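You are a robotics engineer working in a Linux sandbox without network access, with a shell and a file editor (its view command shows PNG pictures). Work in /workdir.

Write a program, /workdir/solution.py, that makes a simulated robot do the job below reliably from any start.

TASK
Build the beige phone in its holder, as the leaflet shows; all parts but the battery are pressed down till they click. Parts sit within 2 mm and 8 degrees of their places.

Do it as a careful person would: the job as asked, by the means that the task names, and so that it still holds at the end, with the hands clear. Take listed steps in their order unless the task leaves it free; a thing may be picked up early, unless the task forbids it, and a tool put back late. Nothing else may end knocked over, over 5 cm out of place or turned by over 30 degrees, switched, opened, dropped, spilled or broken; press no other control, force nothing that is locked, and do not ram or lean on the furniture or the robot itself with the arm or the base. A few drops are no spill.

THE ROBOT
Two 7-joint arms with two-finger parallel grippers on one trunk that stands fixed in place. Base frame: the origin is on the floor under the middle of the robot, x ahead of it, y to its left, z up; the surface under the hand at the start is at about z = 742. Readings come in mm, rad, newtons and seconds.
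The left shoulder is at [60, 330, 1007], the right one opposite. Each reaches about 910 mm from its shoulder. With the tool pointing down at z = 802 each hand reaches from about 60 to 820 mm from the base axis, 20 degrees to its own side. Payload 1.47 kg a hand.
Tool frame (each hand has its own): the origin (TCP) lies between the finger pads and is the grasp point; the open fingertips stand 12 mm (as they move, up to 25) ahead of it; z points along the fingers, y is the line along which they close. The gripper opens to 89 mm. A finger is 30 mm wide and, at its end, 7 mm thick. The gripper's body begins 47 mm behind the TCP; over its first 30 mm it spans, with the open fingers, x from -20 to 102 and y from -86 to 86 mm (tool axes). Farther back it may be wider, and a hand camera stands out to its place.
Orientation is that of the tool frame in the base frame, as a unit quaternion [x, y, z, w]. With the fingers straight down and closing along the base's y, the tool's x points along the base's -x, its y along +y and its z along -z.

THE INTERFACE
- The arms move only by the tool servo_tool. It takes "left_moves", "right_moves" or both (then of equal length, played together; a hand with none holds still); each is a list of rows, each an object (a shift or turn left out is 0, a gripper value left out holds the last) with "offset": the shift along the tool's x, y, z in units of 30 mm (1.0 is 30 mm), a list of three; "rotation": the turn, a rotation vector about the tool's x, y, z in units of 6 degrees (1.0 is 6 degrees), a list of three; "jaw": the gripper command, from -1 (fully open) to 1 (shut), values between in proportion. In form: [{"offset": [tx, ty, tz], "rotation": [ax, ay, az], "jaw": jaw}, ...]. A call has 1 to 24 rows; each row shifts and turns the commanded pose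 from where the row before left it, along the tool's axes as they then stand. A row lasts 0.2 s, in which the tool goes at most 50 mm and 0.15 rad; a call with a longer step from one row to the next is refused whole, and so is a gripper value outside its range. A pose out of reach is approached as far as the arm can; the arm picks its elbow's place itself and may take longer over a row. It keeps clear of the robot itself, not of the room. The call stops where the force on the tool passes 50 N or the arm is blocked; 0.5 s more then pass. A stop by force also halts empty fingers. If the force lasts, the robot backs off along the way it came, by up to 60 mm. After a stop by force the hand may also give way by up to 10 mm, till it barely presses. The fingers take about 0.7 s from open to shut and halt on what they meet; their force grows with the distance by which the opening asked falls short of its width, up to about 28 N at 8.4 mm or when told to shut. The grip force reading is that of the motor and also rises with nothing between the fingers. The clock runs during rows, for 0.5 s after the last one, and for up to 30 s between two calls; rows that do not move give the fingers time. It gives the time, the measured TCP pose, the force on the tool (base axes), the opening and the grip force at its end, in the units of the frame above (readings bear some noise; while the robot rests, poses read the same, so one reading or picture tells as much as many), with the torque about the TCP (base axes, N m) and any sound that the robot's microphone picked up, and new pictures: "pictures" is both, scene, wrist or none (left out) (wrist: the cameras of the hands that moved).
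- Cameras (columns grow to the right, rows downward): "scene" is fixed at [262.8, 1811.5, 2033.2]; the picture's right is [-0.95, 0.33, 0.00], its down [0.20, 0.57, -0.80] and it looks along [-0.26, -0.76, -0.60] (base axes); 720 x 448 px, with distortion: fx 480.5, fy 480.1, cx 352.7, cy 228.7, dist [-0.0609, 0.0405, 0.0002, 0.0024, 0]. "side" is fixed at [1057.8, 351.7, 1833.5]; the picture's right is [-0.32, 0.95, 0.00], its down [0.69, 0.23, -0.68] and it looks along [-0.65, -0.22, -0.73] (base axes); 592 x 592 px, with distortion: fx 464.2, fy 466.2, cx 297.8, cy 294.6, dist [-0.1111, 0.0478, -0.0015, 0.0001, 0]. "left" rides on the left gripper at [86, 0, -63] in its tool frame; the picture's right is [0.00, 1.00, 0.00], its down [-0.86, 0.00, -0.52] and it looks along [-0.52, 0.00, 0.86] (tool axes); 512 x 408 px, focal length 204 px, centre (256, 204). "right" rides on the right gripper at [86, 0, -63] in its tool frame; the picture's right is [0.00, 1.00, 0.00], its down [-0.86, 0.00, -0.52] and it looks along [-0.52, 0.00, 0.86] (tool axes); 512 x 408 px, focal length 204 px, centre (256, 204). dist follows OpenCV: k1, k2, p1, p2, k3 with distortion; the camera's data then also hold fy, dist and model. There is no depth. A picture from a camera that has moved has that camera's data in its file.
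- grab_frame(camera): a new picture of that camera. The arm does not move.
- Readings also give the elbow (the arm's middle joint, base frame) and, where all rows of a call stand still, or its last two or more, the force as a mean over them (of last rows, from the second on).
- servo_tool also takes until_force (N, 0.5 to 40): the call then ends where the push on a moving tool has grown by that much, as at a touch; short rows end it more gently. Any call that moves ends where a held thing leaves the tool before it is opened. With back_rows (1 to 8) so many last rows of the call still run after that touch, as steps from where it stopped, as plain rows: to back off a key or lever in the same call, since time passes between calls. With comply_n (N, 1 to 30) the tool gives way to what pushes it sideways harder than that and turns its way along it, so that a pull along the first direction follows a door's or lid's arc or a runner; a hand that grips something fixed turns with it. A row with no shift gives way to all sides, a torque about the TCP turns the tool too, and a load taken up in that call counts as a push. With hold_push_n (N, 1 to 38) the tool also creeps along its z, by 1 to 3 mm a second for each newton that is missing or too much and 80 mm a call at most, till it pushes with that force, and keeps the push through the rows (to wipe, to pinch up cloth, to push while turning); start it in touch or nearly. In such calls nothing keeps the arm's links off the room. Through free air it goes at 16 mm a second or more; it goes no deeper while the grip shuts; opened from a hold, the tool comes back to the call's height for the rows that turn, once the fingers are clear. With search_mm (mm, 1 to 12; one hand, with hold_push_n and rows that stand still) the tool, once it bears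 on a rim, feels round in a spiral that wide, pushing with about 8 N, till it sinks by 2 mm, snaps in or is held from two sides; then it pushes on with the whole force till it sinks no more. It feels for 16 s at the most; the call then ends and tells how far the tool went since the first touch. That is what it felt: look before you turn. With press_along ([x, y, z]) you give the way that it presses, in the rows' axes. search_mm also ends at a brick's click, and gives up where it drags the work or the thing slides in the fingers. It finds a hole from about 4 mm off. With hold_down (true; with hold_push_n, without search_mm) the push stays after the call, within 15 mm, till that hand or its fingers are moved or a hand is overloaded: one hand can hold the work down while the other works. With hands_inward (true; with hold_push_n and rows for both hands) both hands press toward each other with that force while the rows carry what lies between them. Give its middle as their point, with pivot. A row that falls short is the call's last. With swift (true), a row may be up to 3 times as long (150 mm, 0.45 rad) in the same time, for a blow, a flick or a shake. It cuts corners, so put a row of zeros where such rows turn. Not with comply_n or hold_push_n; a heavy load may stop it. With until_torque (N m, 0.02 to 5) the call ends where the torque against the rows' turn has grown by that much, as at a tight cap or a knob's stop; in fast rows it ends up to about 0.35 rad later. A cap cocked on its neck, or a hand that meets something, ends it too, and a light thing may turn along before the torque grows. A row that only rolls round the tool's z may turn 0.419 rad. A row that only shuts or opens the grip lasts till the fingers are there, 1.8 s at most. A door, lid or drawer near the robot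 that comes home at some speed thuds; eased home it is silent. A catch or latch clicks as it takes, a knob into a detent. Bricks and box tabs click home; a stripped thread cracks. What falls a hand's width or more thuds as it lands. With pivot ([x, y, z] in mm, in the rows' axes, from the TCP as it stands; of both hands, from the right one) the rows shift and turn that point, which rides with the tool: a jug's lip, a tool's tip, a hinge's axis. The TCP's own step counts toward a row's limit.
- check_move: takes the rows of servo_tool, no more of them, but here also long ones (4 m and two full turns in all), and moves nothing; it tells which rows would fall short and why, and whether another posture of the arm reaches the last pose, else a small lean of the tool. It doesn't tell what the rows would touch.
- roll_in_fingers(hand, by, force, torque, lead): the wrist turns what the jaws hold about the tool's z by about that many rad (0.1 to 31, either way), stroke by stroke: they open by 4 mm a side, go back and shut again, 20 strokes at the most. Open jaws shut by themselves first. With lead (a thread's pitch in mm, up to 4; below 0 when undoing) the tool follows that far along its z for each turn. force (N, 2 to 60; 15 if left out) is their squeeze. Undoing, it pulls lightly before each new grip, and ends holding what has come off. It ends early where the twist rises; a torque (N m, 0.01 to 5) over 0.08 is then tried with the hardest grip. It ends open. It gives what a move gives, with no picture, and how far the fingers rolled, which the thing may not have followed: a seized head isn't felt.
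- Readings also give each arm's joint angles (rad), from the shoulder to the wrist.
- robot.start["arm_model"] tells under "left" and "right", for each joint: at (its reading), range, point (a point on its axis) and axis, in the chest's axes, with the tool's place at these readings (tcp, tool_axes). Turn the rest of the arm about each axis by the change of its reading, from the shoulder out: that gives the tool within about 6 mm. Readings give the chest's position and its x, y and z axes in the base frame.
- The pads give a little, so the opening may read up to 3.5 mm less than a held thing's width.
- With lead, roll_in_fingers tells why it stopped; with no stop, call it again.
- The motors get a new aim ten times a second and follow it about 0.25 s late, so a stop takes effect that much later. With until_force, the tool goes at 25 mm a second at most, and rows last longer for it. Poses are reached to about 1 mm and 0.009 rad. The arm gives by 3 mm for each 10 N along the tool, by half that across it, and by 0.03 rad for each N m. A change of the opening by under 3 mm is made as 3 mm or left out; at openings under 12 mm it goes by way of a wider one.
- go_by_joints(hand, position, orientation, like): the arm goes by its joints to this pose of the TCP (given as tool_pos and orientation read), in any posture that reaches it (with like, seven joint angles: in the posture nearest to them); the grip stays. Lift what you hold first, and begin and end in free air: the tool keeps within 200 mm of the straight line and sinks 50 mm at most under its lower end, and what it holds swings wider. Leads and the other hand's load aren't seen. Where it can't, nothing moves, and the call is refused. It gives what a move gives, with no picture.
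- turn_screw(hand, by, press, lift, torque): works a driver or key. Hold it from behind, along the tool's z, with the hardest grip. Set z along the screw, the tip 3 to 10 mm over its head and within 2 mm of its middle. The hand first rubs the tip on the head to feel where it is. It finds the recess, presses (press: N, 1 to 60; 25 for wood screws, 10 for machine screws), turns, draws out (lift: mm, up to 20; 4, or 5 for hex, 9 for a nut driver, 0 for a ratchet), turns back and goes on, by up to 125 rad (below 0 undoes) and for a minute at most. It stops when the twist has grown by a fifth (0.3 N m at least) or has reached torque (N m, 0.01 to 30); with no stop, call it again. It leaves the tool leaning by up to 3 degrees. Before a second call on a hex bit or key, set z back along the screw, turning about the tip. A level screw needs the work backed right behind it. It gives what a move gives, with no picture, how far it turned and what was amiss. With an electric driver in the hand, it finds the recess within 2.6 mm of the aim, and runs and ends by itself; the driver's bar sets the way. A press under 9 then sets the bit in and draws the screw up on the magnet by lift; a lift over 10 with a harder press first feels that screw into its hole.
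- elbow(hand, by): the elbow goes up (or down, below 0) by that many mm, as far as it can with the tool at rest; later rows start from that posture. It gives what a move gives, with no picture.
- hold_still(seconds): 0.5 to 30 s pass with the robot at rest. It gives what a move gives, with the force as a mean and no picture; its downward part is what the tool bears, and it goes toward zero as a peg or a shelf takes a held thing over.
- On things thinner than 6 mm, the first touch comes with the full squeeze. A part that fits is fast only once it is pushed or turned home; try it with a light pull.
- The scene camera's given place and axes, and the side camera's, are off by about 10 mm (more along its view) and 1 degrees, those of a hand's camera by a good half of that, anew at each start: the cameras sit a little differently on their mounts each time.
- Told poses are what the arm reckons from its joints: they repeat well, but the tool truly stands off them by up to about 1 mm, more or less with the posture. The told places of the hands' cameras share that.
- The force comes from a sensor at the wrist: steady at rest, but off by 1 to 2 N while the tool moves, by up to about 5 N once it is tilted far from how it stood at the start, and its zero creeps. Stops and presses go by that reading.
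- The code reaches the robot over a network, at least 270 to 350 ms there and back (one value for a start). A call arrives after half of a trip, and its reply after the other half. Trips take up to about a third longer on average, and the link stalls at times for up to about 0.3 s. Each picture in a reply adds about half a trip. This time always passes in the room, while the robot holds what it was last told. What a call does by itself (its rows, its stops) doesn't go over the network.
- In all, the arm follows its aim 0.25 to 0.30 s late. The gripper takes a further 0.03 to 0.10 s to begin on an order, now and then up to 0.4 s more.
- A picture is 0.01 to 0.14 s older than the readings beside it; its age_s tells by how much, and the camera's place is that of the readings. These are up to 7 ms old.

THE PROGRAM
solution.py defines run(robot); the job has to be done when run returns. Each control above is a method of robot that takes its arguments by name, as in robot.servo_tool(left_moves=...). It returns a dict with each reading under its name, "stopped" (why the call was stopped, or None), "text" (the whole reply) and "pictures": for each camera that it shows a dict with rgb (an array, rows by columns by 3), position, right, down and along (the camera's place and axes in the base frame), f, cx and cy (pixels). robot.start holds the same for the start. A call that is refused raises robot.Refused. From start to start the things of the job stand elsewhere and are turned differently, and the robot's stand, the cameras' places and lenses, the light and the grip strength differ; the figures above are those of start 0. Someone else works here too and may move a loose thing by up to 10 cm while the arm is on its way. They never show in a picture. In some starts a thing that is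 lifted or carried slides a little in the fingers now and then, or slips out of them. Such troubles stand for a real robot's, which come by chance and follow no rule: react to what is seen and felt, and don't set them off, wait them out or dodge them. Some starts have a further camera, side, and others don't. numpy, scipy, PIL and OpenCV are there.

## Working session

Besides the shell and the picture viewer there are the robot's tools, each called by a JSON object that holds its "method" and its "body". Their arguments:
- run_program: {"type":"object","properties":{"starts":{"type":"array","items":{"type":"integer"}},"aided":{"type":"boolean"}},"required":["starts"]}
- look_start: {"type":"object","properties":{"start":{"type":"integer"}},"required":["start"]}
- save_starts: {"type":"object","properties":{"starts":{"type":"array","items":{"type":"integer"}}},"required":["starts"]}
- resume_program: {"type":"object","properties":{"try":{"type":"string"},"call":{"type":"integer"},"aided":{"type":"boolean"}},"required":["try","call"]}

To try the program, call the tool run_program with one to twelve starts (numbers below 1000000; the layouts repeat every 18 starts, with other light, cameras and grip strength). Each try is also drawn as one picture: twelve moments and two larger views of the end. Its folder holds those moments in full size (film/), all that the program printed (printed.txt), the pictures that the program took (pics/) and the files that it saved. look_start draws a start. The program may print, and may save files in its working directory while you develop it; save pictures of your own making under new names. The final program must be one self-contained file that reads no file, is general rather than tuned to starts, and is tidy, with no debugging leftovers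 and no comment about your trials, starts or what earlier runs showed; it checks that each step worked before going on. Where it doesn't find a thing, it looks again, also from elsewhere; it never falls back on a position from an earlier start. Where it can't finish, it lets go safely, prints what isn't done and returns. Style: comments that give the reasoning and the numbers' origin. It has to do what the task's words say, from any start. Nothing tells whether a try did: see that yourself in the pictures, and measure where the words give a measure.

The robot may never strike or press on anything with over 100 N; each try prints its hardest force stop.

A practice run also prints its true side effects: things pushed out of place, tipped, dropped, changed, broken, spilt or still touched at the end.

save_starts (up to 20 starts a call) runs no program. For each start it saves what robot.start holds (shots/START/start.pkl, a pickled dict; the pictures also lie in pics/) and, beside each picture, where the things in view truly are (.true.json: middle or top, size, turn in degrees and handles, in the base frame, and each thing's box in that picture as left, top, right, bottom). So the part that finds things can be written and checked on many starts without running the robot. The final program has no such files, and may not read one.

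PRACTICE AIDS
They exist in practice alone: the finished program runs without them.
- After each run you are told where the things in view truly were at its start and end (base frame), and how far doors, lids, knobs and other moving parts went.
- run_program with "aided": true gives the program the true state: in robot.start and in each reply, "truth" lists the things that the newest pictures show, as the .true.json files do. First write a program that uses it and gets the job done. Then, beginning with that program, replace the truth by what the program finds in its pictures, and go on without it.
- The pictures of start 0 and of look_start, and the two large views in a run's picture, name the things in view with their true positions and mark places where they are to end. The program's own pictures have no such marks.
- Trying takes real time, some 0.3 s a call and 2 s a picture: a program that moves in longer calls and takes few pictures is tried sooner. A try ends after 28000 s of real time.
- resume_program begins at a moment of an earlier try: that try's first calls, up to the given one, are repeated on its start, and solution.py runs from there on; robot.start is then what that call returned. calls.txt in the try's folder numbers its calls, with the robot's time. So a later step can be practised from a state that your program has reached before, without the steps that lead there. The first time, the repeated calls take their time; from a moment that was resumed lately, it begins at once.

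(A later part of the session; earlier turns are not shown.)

```bash
cd /workdir; cat src/a_geom.py src/b_arm.py
```

```text
from collections import namedtuple

import cv2
import numpy as np
from scipy.optimize import least_squares
from scipy.spatial.transform import Rotation

# ---------------------------------------------------------------------------------------------
# Geometry. Lengths are mm and angles degrees. A pose is a 4 x 4 matrix.
# All work is done in the phone's axes: x to the right and y to the cameras' end as the leaflet
# draws it, z up, and the origin on the mat under the middle of the phone.
# ---------------------------------------------------------------------------------------------
UP = np.array([0.0, 0.0, 1.0])


def turn(axes, *angles):
    """The rotation by these angles about these (moving) axes."""
    angles = np.stack(np.broadcast_arrays(*angles), -1)
    rotations = Rotation.from_euler(axes.upper(), angles.reshape(-1, len(axes)), degrees=True)
    return rotations.as_matrix().reshape(*angles.shape[:-1], 3, 3)


def pose(rotation=None, position=(0, 0, 0)):
    matrix = np.eye(4)
    matrix[:3, :3] = np.eye(3) if rotation is None else rotation
    matrix[:3, 3] = position
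    return matrix


def carry(matrix, points):
    """Points of a pose's own frame in the frame that the pose is given in."""
    return np.asarray(points, float) @ matrix[:3, :3].T + matrix[:3, 3]


def inverse(matrix):
    return pose(matrix[:3, :3].T, -matrix[:3, :3].T @ matrix[:3, 3])


def poses_of(rotations, positions):
    """A stack of poses; the rotations and the positions are broadcast against each other."""
    shape = np.broadcast_shapes(np.shape(rotations)[:-2], np.shape(positions)[:-1])
    stack = np.tile(np.eye(4), (*shape, 1, 1))
    stack[..., :3, :3], stack[..., :3, 3] = rotations, positions
    return stack.reshape(-1, 4, 4)


def carry_all(poses, points):
    """`carry` for a stack of poses: the result runs over poses, points and coordinates."""
    return (poses[:, :3, :3] @ np.transpose(points) + poses[:, :3, 3:]).transpose(0, 2, 1)


def shifted(matrix, by):
    matrix = matrix.copy()
    matrix[..., :3, 3] += by
    return matrix


def wrap(angle, period=360.0):
    return (angle + period / 2) % period - period / 2


def bearing(vector):
    return np.degrees(np.arctan2(vector[..., 1], vector[..., 0]))


def towards(angle):
    return np.stack([np.cos(np.radians(angle)), np.sin(np.radians(angle)), 0.0 * angle], -1)


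def distance(a, b):
    return np.linalg.norm(a[..., :3, 3] - b[..., :3, 3], axis=-1)


def combinations(*ranges):
    """Every combination of these values, as one flat array for each range."""
    return [grid.ravel() for grid in np.meshgrid(*ranges, indexing='ij')]


def angle_between(a, b):
    """The angle of the rotation from one pose to another."""
    return np.degrees(Rotation.from_matrix(a[:3, :3].T @ b[:3, :3]).magnitude())


def tilt_of(matrix):
    return np.degrees(np.arccos(np.clip(matrix[..., 2, 2], -1, 1)))


def tool_turn(heading, lean=0.0, roll=0.0):
    """Fingers down, the camera's side of the hand toward `heading`. A positive lean raises that side."""
    return turn('zyx', heading, -lean, 180 + roll)


def tool_angles(matrix):
    """The heading, lean and roll that `tool_turn` takes."""
    lean, roll = np.arcsin(np.clip(matrix[..., 2, 0], -1, 1)), np.arctan2(-matrix[..., 2, 1], -matrix[..., 2, 2])
    return np.array([bearing(matrix[..., :3, 0]), np.degrees(lean), np.degrees(roll)])


# The hand, from the robot's description.
CAMERA_MOUNT = pose(np.array([[0, 1, 0], [-0.8558, 0, -0.5173], [-0.5173, 0, 0.8558]]).T, (86, 0, -63))
FULL_OPENING = 88.8
FINGER_HALF_WIDTH = 15.0
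FINGER_THICKNESS = 7.0


def tip_depth(opening):
    """How far the fingertips stand ahead of the TCP. They swing on a 55 mm link: 12 mm open, 25 at most."""
    return np.sqrt(55.0 ** 2 - (35.5 - (FULL_OPENING - opening) / 2) ** 2) - 29.8


class Shot:
    """A picture of a hand's camera and the pose that the tool had."""

    def __init__(self, arm, picture, opening):
        self.arm, self.opening = arm, opening
        self.rgb = np.asarray(picture['rgb'])[..., :3]
        self.focal = float(picture['f'])
        self.centre = np.array([picture['cx'], picture['cy']], np.float32) - 0.5
        axes = Rotation.from_matrix(np.array([picture['right'], picture['down'], picture['along']]).T)
        # The camera's told place has more digits than the tool's readings, so the tool's pose comes from it.
        self.tool_in_base = pose(axes.as_matrix(), picture['position']) @ inverse(CAMERA_MOUNT)

    @property
    def tool(self):
        return inverse(self.arm.origin) @ self.tool_in_base

    @property
    def camera(self):
        return self.tool @ self.arm.mount

    def pixels(self, points, camera=None):
        camera = self.camera if camera is None else camera
        local = (points - camera[:3, 3]) @ camera[:3, :3]
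        return self.centre + self.focal * local[..., :2] / np.maximum(local[..., 2:], 1.0)

    def rays(self, pixels):
        """The pixels' rays in the camera's axes, 1 mm deep."""
        local = (np.asarray(pixels, float) - self.centre) / self.focal
        return np.concatenate([local, np.ones_like(local[..., :1])], -1)

    def on_level(self, pixels, level, camera=None):
        """Where the rays of these pixels meet a level plane."""
        camera = self.camera if camera is None else camera
        rays = self.rays(pixels) @ camera[:3, :3].T
        return camera[:3, 3] + rays * (level - camera[2, 3]) / np.minimum(rays[..., 2:], -1e-3)


def sample(image, pixels, way=cv2.INTER_LINEAR):
    """The image's values at these pixels; 0 outside."""
    count = pixels.size // 2
    rows = np.zeros((count // 1024 + 1, 1024, 2), np.float32)  # OpenCV wants them as a picture
    rows.reshape(-1, 2)[:count] = pixels.reshape(-1, 2)
    values = cv2.remap(image, rows, None, way, borderMode=cv2.BORDER_CONSTANT)
    return values.reshape(-1, *image.shape[2:])[:count].reshape(pixels.shape[:-1] + image.shape[2:])


def level_grid(centre, half, step, level):
    """A square grid of points on a level plane; rows run along y and columns along x."""
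    ticks = np.arange(-half, half + step / 2, step)
    x, y = np.meshgrid(centre[0] + ticks, centre[1] + ticks)
    return np.stack([x, y, np.full_like(x, level)], -1)


# ---------------------------------------------------------------------------------------------
# One arm
# ---------------------------------------------------------------------------------------------
TABLE_HEIGHT = 742.0             # the task's figure; calibration refines it
WRIST_BEHIND_TCP = 247.0         # from the arm model: the sixth joint lies this far behind the TCP,
WRIST_OFFSET = 76.0              # and this far off the tool's axis
UPPER_ARM, FOREARM = 297.0, 351.0
STRETCH = 636.0                  # 12 mm short of the straight arm, where the elbow would lock
MOST_TWIST = 145.0               # the seventh joint goes to 175; the elbow's place may add the rest
ROWS_PER_CALL = 24
ROW_SHIFT, ROW_TURN = 30.0, 6.0  # the rows' units
TURN_STEP = 7.5                  # a row may turn by 8.6 degrees
FAST, STEADY, SLOW = 40.0, 20.0, 5.0  # mm a row: empty, with a part, and close to things
TOUCH = 4.0                      # N; the force reads up to 2 N off while the tool moves


class Trouble(Exception):
    """A step did not go as it should."""


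class Arm:
    """Moves one hand and keeps its latest readings."""

    def __init__(self, robot, side):
        self.robot, self.side = robot, side
        model = robot.start['arm_model'][side]
        chest = pose(np.array(robot.start['chest axes']).T, robot.start['chest position'])
        self.shoulder_in_base = carry(chest, model['point'][0])
        self.shoulder_sense = np.sign(model['axis'][0][2])  # the two arms mirror each other
        self.wrist_sense = -np.sign(np.dot(model['axis'][6], model['tool_axes'][2]))
        # Calibration finds these three for each arm, so that each arm's errors cancel in its own work.
        self.origin = pose(position=TABLE_HEIGHT * UP)  # the phone's axes in the base frame
        self.mount = CAMERA_MOUNT                       # the camera's pose in the tool
        self.white = np.ones(3, np.float32)             # the factors that take out the camera's colour cast
        self.clicks = 0   # how many more parts were heard to snap in than to pop out
        self.load = None  # while it holds a part: the part, its pose in the tool, and the fingers' opening
        self.note(robot.start)

    @property
    def tool(self):
        return inverse(self.origin) @ self.tool_in_base

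    @property
    def shoulder(self):
        return carry(inverse(self.origin), self.shoulder_in_base)

    def note(self, reply):
        side = self.side
        self.tool_in_base = pose(Rotation.from_quat(reply[side + '_orientation']).as_matrix(),
                                 reply[side + '_tool_pos'])
        self.opening = reply[side + '_gripper_width']
        self.joints = np.degrees(reply[side + '_joint angles'])
        heard = str(reply.get('heard'))
        self.clicks += heard.count('snap') - heard.count('pop')
        log_reply(self, reply)  #D
        return reply

    def servo(self, rows, **options):
        return self.note(self.robot.servo_tool(**{self.side + '_moves': rows}, **options))

    def look(self):
        """A picture at rest; pictures lag the readings, so the arm stands still first."""
        picture = self.servo([{}], pictures='wrist')['pictures'][self.side]
        shot = Shot(self, picture, self.opening)
        self.tool_in_base = shot.tool_in_base
        log_shot(shot, picture)  #D
        return shot

    def feel(self, shift=(0, 0, 0)):
        """Shifts the tool a little and returns the mean force on it once it stands."""
        row = {'offset': (np.dot(shift, self.tool[:3, :3]) / ROW_SHIFT).tolist()}
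        reply = self.servo([row, {}, {}, {}])
        return np.dot(reply.get(self.side + '_mean force', reply[self.side + '_force']), self.origin[:3, :3])

    def open_to(self, opening):
        self.servo([{'jaw': jaw_for(opening)}])

    def flanges(self, tools):
        """The sixth joint's foot on the tool's axis, from the shoulder."""
        return tools[..., :3, 3] - WRIST_BEHIND_TCP * tools[..., :3, 2] - self.shoulder

    def spare_reach(self, tools):
        """By how much the arm could stretch further at these poses."""
        flange, axis = self.flanges(tools), tools[..., :3, 2]
        along = (flange * axis).sum(-1)
        return STRETCH - np.hypot(np.linalg.norm(flange - along[..., None] * axis, axis=-1) - WRIST_OFFSET, along)

    def twist(self, tools):
        """Roughly the seventh joint's angle: 0 with the camera's side away from the shoulder."""
        return wrap(bearing(tools[..., :3, 0]) - bearing(self.flanges(tools)))

    def strain(self, tools):
        """How awkward these poses are: 0 for easy ones, infinite for those that it cannot take."""
        flange, spare, twist = self.flanges(tools), self.spare_reach(tools), np.abs(self.twist(tools))
        span = np.maximum(STRETCH - spare, 100)
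        # With the elbow up, the forearm's axis dips by this angle; it is set 13 degrees to the forearm's line.
        dip = (np.arccos(np.minimum((span ** 2 + FOREARM ** 2 - UPPER_ARM ** 2) / (2 * span * FOREARM), 1))
               - np.arctan2(flange[..., 2], span) + np.radians(13))
        # The wrist flips over where the tool leans out as far as the forearm does.
        outward, axis = towards(bearing(flange)), tools[..., :3, 2]
        bend = -(axis * outward).sum(-1) * np.sin(dip) - axis[..., 2] * np.cos(dip)
        cost = ((np.maximum(twist - 100, 0) / 30) ** 2 + (np.maximum(0.25 - bend, 0) / 0.15) ** 2
                + (np.maximum(260 - span, 0) / 40) ** 2 + np.maximum(15 - spare, 0) / 30)
        return np.where((spare >= 0) & (twist <= MOST_TWIST), cost, np.inf)

    def rows_through(self, goals, step):
        rows, here = [], self.tool
        for goal in goals:
            move = inverse(here) @ goal
            spin = Rotation.from_matrix(move[:3, :3]).as_rotvec(degrees=True)
            count = max(1, int(np.ceil(max(distance(here, goal) / step, np.linalg.norm(spin) / TURN_STEP))))
            for i in range(count):
                shift = Rotation.from_rotvec(-spin * i / count, degrees=True).apply(move[:3, 3]) / count
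                rows.append({'offset': (shift / ROW_SHIFT).tolist(), 'rotation': (spin / count / ROW_TURN).tolist()})
            here = goal
        return rows

    def follow(self, goals, step, opening=None, **options):
        """Goes through these poses along straight lines. Returns whether something stopped it."""
        rows = self.rows_through(goals, step)
        if opening is not None:
            rows[0]['jaw'] = jaw_for(opening)
        return any(self.servo(rows[first:first + ROWS_PER_CALL], **options)['stopped']
                   for first in range(0, len(rows), ROWS_PER_CALL))

    def is_at(self, goal, within):
        return distance(self.tool, goal) < within and angle_between(self.tool, goal) < within

    def settle(self, goal):
        """Takes out what is left after a move; poses are reached to about 1 mm."""
        for _ in range(2):
            if not self.is_at(goal, 0.7):
                self.follow([goal], SLOW)

    def lower(self, goal):
        """Goes to the goal unless it touches something first. Returns how far above the goal it ended."""
        self.follow([goal], SLOW / 2, until_force=TOUCH)
        return self.tool[2, 3] - goal[2, 3]

    def rise(self, height):
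        self.follow([shifted(self.tool, height * UP)], SLOW)

    def sweep_to(self, goal):
        """Poses along the straight line to the goal that turn the way round that the wrist can."""
        here = self.tool
        start = tool_angles(here)
        change = wrap(tool_angles(goal) - start)
        wrist = self.wrist_sense * self.joints[6]
        twist = wrist + wrap(self.twist(here) - wrist)
        change[0] = self.twist(goal) - twist + wrap(bearing(self.flanges(goal)) - bearing(self.flanges(here)))
        count = int(np.ceil(max(distance(here, goal) / (FAST - 1), np.abs(change).sum() / (TURN_STEP - 0.1), 1)))
        shares = np.linspace(0, 1, count + 1)[:, None]
        angles = start + shares * change
        # A hand that turns while it leans far passes through the forearm's line, where the wrist flips over.
        turned = 2 * np.abs(angles[:, :1] - angles[[0, -1], 0])
        angles[:, 1] = np.minimum(angles[:, 1], np.maximum((angles[[0, -1], 1] - turned).max(1), 20))
        return poses_of(tool_turn(*angles.T), here[:3, 3] + shares * (goal - here)[:3, 3])

    def raise_elbow(self):
        """The elbow drifts aside as the hand turns, which uses up the range of the first and the last joint."""
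        if abs(self.joints[2]) > 40 and self.joints[1] > 0:
            before = self.joints  #D
            try:
                self.note(self.robot.elbow(hand=self.side, by=150))
            except self.robot.Refused:
                pass  # it is as high as it goes
            log('elbow', self.side, before.round(), self.joints.round())  #D

    def unwind(self, goal):
        """Goes by the joints to this pose, with the elbow up and the wrist straight, if there is a way."""
        goal = self.origin @ goal
        like = [self.shoulder_sense * bearing(goal[:3, 3] - self.shoulder_in_base), 20, 0, 110, 0, 55, 0]
        try:
            self.note(self.robot.go_by_joints(hand=self.side, position=goal[:3, 3].tolist(),
                                              orientation=Rotation.from_matrix(goal[:3, :3]).as_quat().tolist(),
                                              like=np.radians(like).tolist()))
        except self.robot.Refused:
            log('refused')  #D
            pass  # the straight moves that follow may still get there
        log('unwind', self.side, self.joints.round())  #D


def jaw_for(opening):
    return float(np.clip(1 - 2 * opening / FULL_OPENING, -1, 1))
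```

```bash
cd /workdir; cat src/g_plan.py
```

```text
# ---------------------------------------------------------------------------------------------
# Planning. Each choice is made by trying many poses of the hand against a map of heights.
# Costs have no unit: 1 is a slight drawback, and 5 a serious one.
# ---------------------------------------------------------------------------------------------
LEAST_LEAN, MOST_LEAN = -30, 66  # beyond these the camera or the wrist meets the table
MOST_DROP = 3.0                  # a part let go this far above its pocket still finds its way in
SURE_BITE = 4.0                  # heights are good to 1 mm, and the pads' last 1.5 mm slide off an edge
NEXT_KIT = [box(-420, -312, -204, -85, 0, 26, 'black'), box(-420, -312, -85, 42, 0, 15, 'black'),
            box(-420, -296, 42, 140, 0, 90, 'black')]  # what lies on the grey mat
GRIP_ROOM, RELEASE_ROOM = 8.0, 5.0  # how much wider than the part the fingers open
SQUEEZE = 5.0                    # closing this far past its width holds with 17 N; the full 28 N shoots thin parts out


def grid_points(*ranges):
    return np.stack(combinations(*ranges), 1)


BODY = np.concatenate([  # the palm, the camera, the wrist, and all places that the sixth joint may take
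    grid_points([-20, 0, 20], np.linspace(-86, 86, 13), [-47]), grid_points([50, 75, 102], np.linspace(-40, 40, 5), [-47]),
    grid_points([115], np.linspace(-40, 40, 5), [-77]),
    *[towards(np.arange(0, 360, 30)) * (45, 60, 0) - back * UP for back in (77, 110, 150, 200)],
    towards(np.arange(0, 360, 20)) * (WRIST_OFFSET + 50) - WRIST_BEHIND_TCP * UP])


def finger_points(narrow, wide):
    """Points on the fingers, at all openings between these two."""
    half, across = FINGER_HALF_WIDTH, np.linspace(narrow / 2, wide / 2 + FINGER_THICKNESS, 5 + int((wide - narrow) / 16))
    one = np.concatenate([
        grid_points(np.linspace(-half, half, 11), across, [0]), grid_points([-half, half], across[::2], [-3, -7, -12, -20]),
        *[grid_points([-half, 0, half], [wide / 2 + thickness], [-back]) for back, thickness in ((12, 9), (25, 16), (50, 45))]])
    return np.r_[one, one * (1, -1, 1)] + max(tip_depth(narrow), tip_depth(wide)) * UP


def cheapest(costs, further_costs, batch_size=1000):
    """The index and the value of the least sum. The further costs are dear, and are worked out only as needed."""
    order = np.argsort(costs)[:np.isfinite(costs).sum()]
    best, least = None, np.inf
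    for first in range(0, len(order), batch_size):
        batch = order[first:first + batch_size]
        if costs[batch[0]] >= least:
            break
        sums = costs[batch] + further_costs(batch)
        if sums.min() < least:
            best, least = batch[sums.argmin()], sums.min()
    return best, least


def barred(wrong):
    return np.where(wrong, np.inf, 0.0)


class Room:
    """Where the hand may go among these things. The leaflet's foot is taken to stand at y = `leaflet`."""

    def __init__(self, things, leaflet):
        heights = Heights([*things, (NEXT_KIT, np.eye(4))], BARE_BENCH)
        y = Heights.LOW[1] + Heights.STEP * np.arange(len(heights.map), dtype=np.float32)
        heights.map = np.maximum(heights.map, 1.75 * (y[:, None] - np.float32(leaflet)))  # it leans back by 30 degrees
        self.tight, self.easy, self.wide = (heights.grown(by) for by in (0.5, 2.0, 8.0))

    def body_cost(self, tools):
        gap = self.wide.gaps(tools, BODY)
        return barred(gap < 3) + np.maximum(12 - gap, 0) / 9

    def way(self, arm, goal, opening):
        """Poses that take the hand, and what it holds, up and across to above the goal."""
        points = np.r_[BODY, finger_points(*sorted((opening, arm.opening)))]
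        if arm.load:
            points = np.r_[points, carry(arm.load[1], arm.load[0].fine.points)]
        way = arm.sweep_to(goal)
        for _ in range(3):
            beyond = np.maximum(-arm.spare_reach(way[1:-1]) - 3, 0)
            way[1:-1, :3, 3] -= beyond[:, None] * towards(bearing(arm.flanges(way[1:-1])))
            # It passes 12 mm over what is known, and over any part that may have come to lie in the way.
            gaps = np.minimum(self.wide.gaps(way, points), carry_all(way, points)[..., 2].min(1) - 16)
            needed = way[:, 2, 3] + 12 - gaps
            # Humps only: it never dips between two things that it has to clear.
            humps = np.minimum(np.maximum.accumulate(needed), np.maximum.accumulate(needed[::-1])[::-1])
            way[:, 2, 3] = np.maximum(way[:, 2, 3], cv2.dilate(humps, np.ones(3)).ravel())
        return way

    def view_cost(self, tools):
        """Open fingers stay well above what is known, and above any part that may have come to lie there."""
        fingers = finger_points(FULL_OPENING, FULL_OPENING)
        return barred((self.wide.gaps(tools, np.r_[BODY, fingers]) < 10) | (carry_all(tools, fingers)[..., 2].min(1) < 22))

    def view_like(self, arm, camera, heading, lean):
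        """The pose with the camera as nearly so as the arm can, and its cost."""
        back, up, aside, more, tilt = combinations(range(0, 330, 15), (0, 30, 60), range(-60, 61, 20), (0, 10, 20), range(0, 31, 6))
        outward = towards(bearing(camera - arm.shoulder))
        rotations = (Rotation.from_rotvec(np.cross(outward, UP) * tilt[:, None], degrees=True).as_matrix()
                     @ tool_turn(heading + aside, lean + more))
        tools = poses_of(rotations, camera + up[:, None] * UP - back[:, None] * outward - rotations @ arm.mount[:3, 3])
        costs = back / 10 + up / 15 + np.abs(aside) / 15 + more / 8 + tilt / 10 + arm.strain(tools)
        best, cost = cheapest(costs, lambda batch: self.view_cost(tools[batch]))
        return tools[best], cost

    def close_view(self, arm, part, earlier):
        """The best pose for a close look at the part, from another side than the earlier ones, and its cost."""
        middle = carry(part.pose, part.middle)
        heading, lean, behind, height = combinations(range(0, 360, 20), (-24, -12, 0, 15, 30, 45), range(-50, 51, 10),
                                                     (55, 70, 85, 100, 120, 150, 190))
        lines = towards(heading) * np.tan(np.radians(behind))[:, None] + UP  # from the part to the camera
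        rotations, length = tool_turn(heading, lean), height * np.linalg.norm(lines, axis=1)
        tools = poses_of(rotations, middle + lines * height[:, None] - rotations @ arm.mount[:3, 3])
        # The picture runs from 14 degrees ahead of the tool's axis to the palm, 60 degrees behind it.
        spread = np.degrees(np.arctan((0.4 * part.size[:2].max() + 10) / length))
        costs = barred((behind + lean < spread - 14) | (behind + lean > 60 - spread)) + length / 25 + arm.strain(tools)
        costs += np.abs(arm.twist(tools) - arm.twist(arm.tool)) / 120
        if on_plate(middle):  # there its dark sides show best
            costs += np.maximum(40 - np.abs(behind), 0) / 8 + np.abs(np.cos(np.radians(heading))) * (abs(middle[1]) < 80)
        else:
            costs += np.maximum(np.abs(behind) - (30 if earlier else 5), 0) / 12
        for shot in earlier:
            other = shot.camera[:3, 3] - middle
            cosine = lines @ other / np.linalg.norm(lines, axis=1) / np.linalg.norm(other)
            costs += np.maximum(40 - np.degrees(np.arccos(np.clip(cosine, -1, 1))), 0) / 5
        rays = middle + lines[:, None] * np.arange(3, 40, 2)[:, None]
        costs += 2.5 * (self.easy.at(rays) > rays[..., 2]).sum(1)
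        best, cost = cheapest(costs, lambda batch: self.view_cost(tools[batch]))
        return tools[best], cost

    def press_pose(self, arm, spot, radius, whim=0.0):
        """The best pose with the shut fingertips on this spot of a top, and its cost. `whim` varies the choice."""
        tilts = [(0, 0)] + [pair for tilt in (2, 4, 6, 9, 14, 20) for pair in ((tilt, 0), (0, tilt), (0, -tilt))]
        heading, tilt, x, y = combinations(range(0, 360, 15), range(len(tilts)), (0, 5, -5, 9, -9, 12, -12, -14),
                                           (0, 2.5, -2.5, 4.5, -4.5, 6, -6))
        lean, roll = np.array(tilts)[tilt].T
        # Tilted fingertips bear beside the spot: with their lower edge, or on the rim of a small top.
        aside = np.minimum((lean > 0) * (FINGER_HALF_WIDTH + x) + (roll != 0) * (FINGER_THICKNESS - y * np.sign(roll)), radius)
        costs = ((x / (9 + radius)) ** 4 + (y / (1.5 + radius)) ** 4 + np.abs(x) / 50 + np.abs(y) / 20
                 + (lean + np.abs(roll)) / 3 + aside / 3 + whim * RANDOM.random(8)[heading // 45])
        rotations = tool_turn(heading, lean, roll)
        tools = poses_of(rotations, spot - np.einsum('hij,hj->hi', rotations, np.c_[x, y, np.full(len(x), tip_depth(0))]))
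        costs += arm.strain(tools) + np.abs(arm.twist(tools) - arm.twist(arm.tool)) / 180
        fingers = finger_points(0, 0)

        def clearance(batch):
            return (barred(self.tight.gaps(tools[batch], fingers) < 0.3) + self.body_cost(tools[batch])
                    + 2 * (self.easy.gaps(tools[batch], fingers) < 0.3) + 0.3 * (self.wide.gaps(tools[batch], fingers) < 0.3))

        best, cost = cheapest(costs, clearance)
        return tools[best], cost


class Grips:
    """The ways to take a part as it lies by one pair of faces: poses of the tool in the part's axes, with costs.

    The fingers may come `askew` to the faces by some degrees; as they close, they turn the part to `self.pose`."""

    def __init__(self, part, faces, room, askew=0):
        self.part, self.width, self.room = part, faces.width, room
        centre = pose(None, carry(part.pose, (faces.x, faces.y, 0)))
        self.pose = centre @ pose(turn('z', askew)) @ inverse(centre) @ part.pose
        height, tip = faces.top - faces.foot, tip_depth(faces.width)
        spots = grid_points(np.linspace(-0.45, 0.45, 9) * faces.length, [0], np.linspace(-0.42, 0.42, 6) * height)
        middle = pose(turn('z', faces.angle + 90), (faces.x, faces.y, (faces.foot + faces.top) / 2))
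        as_they_lie = inverse(self.pose @ middle) @ part.pose @ middle
        spots = np.array([carry(as_they_lie, spots + (0, side * faces.width / 2, 0)) for side in (-1, 1)])
        along, depth = combinations(np.arange(-21, 21.1, 1.5), np.arange(-4, 12, 0.5))
        tools, costs, self.slant = [np.zeros((0, 4, 4))], [np.zeros(0)], 0.0
        for heading, pitch in zip(*combinations((0, 180), range(0, 360, 3))):
            rotation = tool_turn(heading, pitch)
            world = (self.pose @ middle)[:3, :3] @ rotation
            _, lean, roll = tool_angles(world)
            if world[2, 2] > 0 or not LEAST_LEAN <= lean <= MOST_LEAN or abs(world[2, 1]) > 0.62 or (abs(lean) > 16 and pitch % 6):
                continue
            # The share of the faces that lies well inside the pads, against what a sure grip needs.
            x, _, z = np.moveaxis(spots @ rotation, -1, 0)
            beside, ahead = FINGER_HALF_WIDTH - np.abs(x + along[:, None, None]), depth[:, None, None] - z
            cover = np.clip(np.minimum(beside, ahead) / 1.5, 0, 1).mean(2).min(1) * faces.length * height
            cover = np.clip(cover / (min(faces.length, 12) * min(height, 3)), 0.1, 1)
            bite = np.minimum(2 * beside, ahead).max(2).min(1) + 0.08 * height
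            # Reaching far past the faces' lower edge gains nothing.
            down = -world[2]
            past = FINGER_HALF_WIDTH * abs(down[0]) - along * down[0] + depth * down[2] - (x * down[0] + z * down[2]).max()
            kept = (cover > 0.2) & (bite > 1.7) & (past < 5)
            tools.append(middle @ poses_of(rotation, -np.c_[along, 0 * along, tip - depth][kept] @ rotation.T))
            costs.append((2 / cover - 2 + (np.maximum(SURE_BITE - bite, 0) / 1.2) ** 2 + np.maximum(past - 3, 0) / 5
                          + np.abs(along) / 40 + abs(lean) / 40 + abs(roll) / 20 + faces.cost)[kept])
            self.slant = abs(world[2, 1])
        self.tools, self.costs = np.concatenate(tools), np.concatenate(costs)
        self.opening = min(self.width + GRIP_ROOM * (1 + self.slant) + (self.width / 200 + 0.6) * abs(askew), FULL_OPENING)
        corners = grid_points([-FINGER_HALF_WIDTH, FINGER_HALF_WIDTH], [-self.width / 2 - 1, self.width / 2 + 1], [tip])
        kept = room.tight.gaps(self.pose @ self.tools, corners) > -0.3
        self.tools, self.costs = self.tools[kept], self.costs[kept]
        for failed in part.failed_grips:  # what failed is tried again only deeper, elsewhere, or for want of better
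            tips, own = carry_all(self.tools, [tip * UP])[:, 0], carry(failed, tip * UP)
            self.costs += 2.5 * ((np.abs(self.tools[:, :3, 1] @ failed[:3, 1]) > 0.95) & (np.linalg.norm(tips - own, axis=1) < 25)
                                 & ((own - tips) @ part.pose[2, :3] < 1))
        self.crowding = np.full(len(self.tools), np.nan)

    def pick_costs(self, indices):
        """What the things round the part add to the costs of these grips."""
        new = np.unique(indices[np.isnan(self.crowding[indices])])
        tools, fingers = self.pose @ self.tools[new], finger_points(self.width, self.opening)
        if len(new):
            self.crowding[new] = (barred(self.room.tight.gaps(tools, fingers) < -0.3) + self.room.body_cost(tools)
                                  + 2 * (self.room.easy.gaps(tools, fingers) < -0.3))
        return self.crowding[indices]


# A way to move a part: the tool's pose in the part's axes, and the part's first and last pose. A shove has no width.
Move = namedtuple('Move', 'cost arm width opening grip start goal to_place', defaults=[None] * 7)
NO_MOVE = Move(np.inf)


def move_to_place(grips, arm, room):
    """The best way for this arm to take the part straight to its place with one of these grips."""
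    part = grips.part
    goals = part.rest @ poses_of(turn('z', np.arange(0, 360, max(part.period, 30))), np.zeros(3))
    which, goal = combinations(np.arange(len(grips.tools)), np.arange(len(goals)))
    tools = goals[goal] @ grips.tools[which]
    lean = tool_angles(tools)[1]
    costs = ((grips.costs + arm.strain(grips.pose @ grips.tools))[which] + arm.strain(tools) + np.abs(lean) / 30
             + barred(tools[:, 2, 2] > 0))
    fingers = finger_points(grips.width, grips.width + RELEASE_ROOM)

    def drop(heights, batch):
        return np.maximum(-heights.gaps(tools[batch], fingers), 0)

    def clearance(batch):
        tight = drop(room.tight, batch)
        return (grips.pick_costs(which[batch]) + barred(tight > MOST_DROP) + 0.3 * tight
                + 0.3 * np.minimum(drop(room.easy, batch), 5) + room.body_cost(tools[batch]))

    best, cost = cheapest(costs, clearance)
    if best is None:
        return NO_MOVE
    return Move(cost, arm, grips.width, grips.opening, grips.tools[which[best]], grips.pose,
                shifted(goals[goal[best]], drop(room.tight, [best]) * UP), True)


def move_to_mat(grips, arm, spots, upper):
    """The best way for this arm to lay the part on the mat with this axis of it up."""
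    part, room = grips.part, spots.room
    ups = upper @ grips.tools[:, :3, :3]
    if not len(ups) or abs(ups[0, 1]) > 0.3:
        return NO_MOVE
    wanted = np.degrees(np.arctan2(ups[:, 0], -ups[:, 2]))
    lean = np.clip(wanted, LEAST_LEAN, MOST_LEAN)
    # Let go aslant, a part falls onto its foot from up to 50 degrees off, but stays on a side only short of tipping.
    short = np.abs(wanted - lean) / (32 if upper[2] else 0.65 * np.degrees(np.arctan(part.size[2] / part.size[:2].min())))
    hands = poses_of(tool_turn(0, lean), np.zeros(3))
    held = hands @ np.linalg.inv(grips.tools)
    lowest = carry_all(held, part.rough.hull)[..., 2].min(1)
    tips = -FINGER_HALF_WIDTH * np.abs(np.sin(np.radians(lean))) - tip_depth(grips.width) * np.cos(np.radians(lean))
    drop = np.maximum(lowest - tips, 0)
    costs = (grips.costs + arm.strain(grips.pose @ grips.tools) + barred((short > 1.2) | (drop > 4))
             + 4 * short ** 2 + drop ** 2 / 4)
    x, y, heading = combinations(range(-230, 231, 15), range(-185, 126, 15), range(0, 360, 20))
    fingers = finger_points(grips.width, grips.opening)
    for _ in range(6):
        best, cost = cheapest(costs, grips.pick_costs)
        if best is None:
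            break
        lying = shifted(held[best], (drop[best] - lowest[best]) * UP - carry(held[best], part.middle) * (1, 1, 0))
        goals = poses_of(turn('z', heading), np.c_[x, y, 0 * x]) @ lying
        tools = goals @ grips.tools[best]
        spot, more = cheapest(
            arm.strain(tools) + distance(goals, part.pose) / 300 + spots.of_use(goals),
            lambda batch: spots.of_ground(goals[batch]) + room.body_cost(tools[batch])
            + (barred(room.easy.gaps(tools[batch], fingers) < -0.5) if part.small else 0))
        if spot is not None:
            return Move(cost + more, arm, grips.width, grips.opening, grips.tools[best], grips.pose, goals[spot], False)
        costs[np.abs(lean - lean[best]) < 4] = np.inf
    return NO_MOVE


def shove(part, arm, spots, room):
    """The best way for this arm to push the part to a good spot with the shut fingertips."""
    body, fingers = carry(part.pose, part.fine.points), finger_points(0, 0)
    middle, top, lengths = body.mean(0), body[:, 2].max(), np.arange(0, 76, 3)
    # A large part that stands on its side is pushed high up, the way that topples it onto its foot.
    topple = not part.small and tilt_of(part.pose) > 60
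    quarter, tilt, height, offset = combinations(range(0, 360, 90), (0, 15, 30, 45), top - np.arange(3, min(top, 20) + 1.1),
                                                 np.array([0, -0.25, 0.25]) * part.size[:2].min())
    best = NO_MOVE
    for way in range(0, 360, 15):
        axes = turn('z', way)  # ahead, aside, up
        path = poses_of(part.pose[:3, :3], part.pose[:3, 3] + lengths[:, None] * axes[:, 0])
        gaps = room.tight.gaps(path, part.rough.hull)
        ends = barred(np.minimum.accumulate(gaps) < min(gaps[0], 0) - 1.2) + lengths / 30
        if topple:
            ends += barred((lengths < 15) | (axes[:, 0] @ part.pose[:3, 2] > -0.8))
        else:
            ends += spots.of_use(path) + np.minimum(spots.of_ground(path), 10) + 5 * (np.abs(path[:, :2, 3] + (0, 25)) > (235, 165)).any(1)
        end = ends.argmin()
        if ends[end] >= best.cost:
            continue
        # The fingertips trail, and start 4 mm behind whatever of the part is high enough to meet them.
        rotations = turn('y', tilt) @ tool_turn(quarter)
        tips, points = fingers @ rotations.transpose(0, 2, 1), (body - middle * (1, 1, 0)) @ axes
        lift = height - tips[..., 2].min(1)
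        front = np.where(tips[..., 2] + lift[:, None] < top, tips[..., 0], -np.inf).max(1)
        abreast = np.abs(points[:, 1] - offset[:, None]) < tips[..., 1].max(1, keepdims=True)
        rear = np.where(abreast & (points[:, 2] > height[:, None] - 1), points[:, 0], 99).min(1)
        bite = np.where(abreast & (points[:, 0] < rear[:, None] + 6), points[:, 2], 0).max(1) - height
        starts = poses_of(axes @ rotations, np.c_[rear - 4 - front, offset, lift] @ axes.T + middle * (1, 1, 0))
        strokes = np.linspace(0, lengths[end] + 4, 3 + end // 2)[:, None] * axes[:, 0]
        costs = (ends[end] + barred(bite < 1.5) + np.abs(np.minimum(bite, 9) - (4.5 if topple else 9)) / 3 + tilt / 20
                 + 1.5 * (offset != 0) + 0.5 * (quarter % 180 == 0)
                 + np.maximum(arm.strain(starts), arm.strain(shifted(starts, strokes[-1]))))
        index, cost = cheapest(costs, lambda batch: np.max(
            [barred(room.easy.gaps(tools, fingers) < 0.7) + room.body_cost(tools)
             for tools in (shifted(starts[batch], stroke) for stroke in strokes)], 0), 20)
        if cost < best.cost:
            goal = shifted(part.pose, strokes[-1])
            best = Move(cost, arm, None, 0, inverse(part.pose) @ starts[index], part.pose, goal, False)
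    return best


class Spots:
    """Judges places on the mat to leave a part, if need be well away from something."""

    def __init__(self, part, arms, room, others, away_from=None):
        self.part, self.arms, self.room, self.away_from = part, arms, room, away_from
        # Other parts are drawn raised, so that they can be told from the pads.
        self.ground = Heights([(prisms, shifted(place, 20 * UP)) for prisms, place in others], BARE_BENCH).grown(6)
        reach = [arm.spare_reach(pose(tool_turn(0), part.rest[:3, 3])) for arm in arms]
        self.fitters = [arm for arm, spare in zip(arms, reach) if spare >= min(max(reach), 10)]
        margin = 16 if part.small else 4  # room for the fingers when it is taken up again
        self.footprint = grid_points(*[np.linspace(-1, 1, int(size / 8) + 5) * (size / 2 + margin) for size in part.size[:2]], [0])

    def righting_grips(self, goals):
        """For a part on its side, the tool's pose that starts the quarter turn onto its foot; else None."""
        if self.part.small and not self.part.upper_side(goals[0])[2]:
            return poses_of(tool_turn(bearing(goals[:, :3, 2]), -15), goals[:, :3, 3] + 25 * UP)

    def of_use(self, goals):
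        """The next step should be easy: righting it, or taking it to its place."""
        tools = self.righting_grips(goals)
        if tools is None:
            spare = np.max([arm.spare_reach(poses_of(tool_turn(0), goals[:, :3, 3])) for arm in self.fitters], 0)
            costs = np.maximum(40 - spare, 0) / 15 + np.abs(self.part.spin(goals)) / 120
        else:
            costs = np.min([np.minimum(arm.strain(tools), 8) for arm in self.arms], 0)
        if self.away_from:
            wanted = 20 if self.away_from is self.part else (self.away_from.size.max() + self.part.size.max()) / 2 + 25
            costs += np.maximum(wanted - distance(goals, self.away_from.pose), 0)
        return costs

    def of_ground(self, goals):
        """Bare mat is best; a large part may also lie on pads."""
        flat = poses_of(turn('z', bearing(goals[:, :3, 0])), goals[:, :3, :3] @ self.part.middle + goals[:, :3, 3])
        under, tools = self.ground.at(carry_all(flat, self.footprint)), self.righting_grips(goals)
        return (barred((under.max(1) > 7.5) | (under.min(1) < 0)) + 4 * (under > 1).mean(1)
                + (under.max(1) > 1) * (5 if self.part.small else 1) + (0 if tools is None else self.room.body_cost(tools)))
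```

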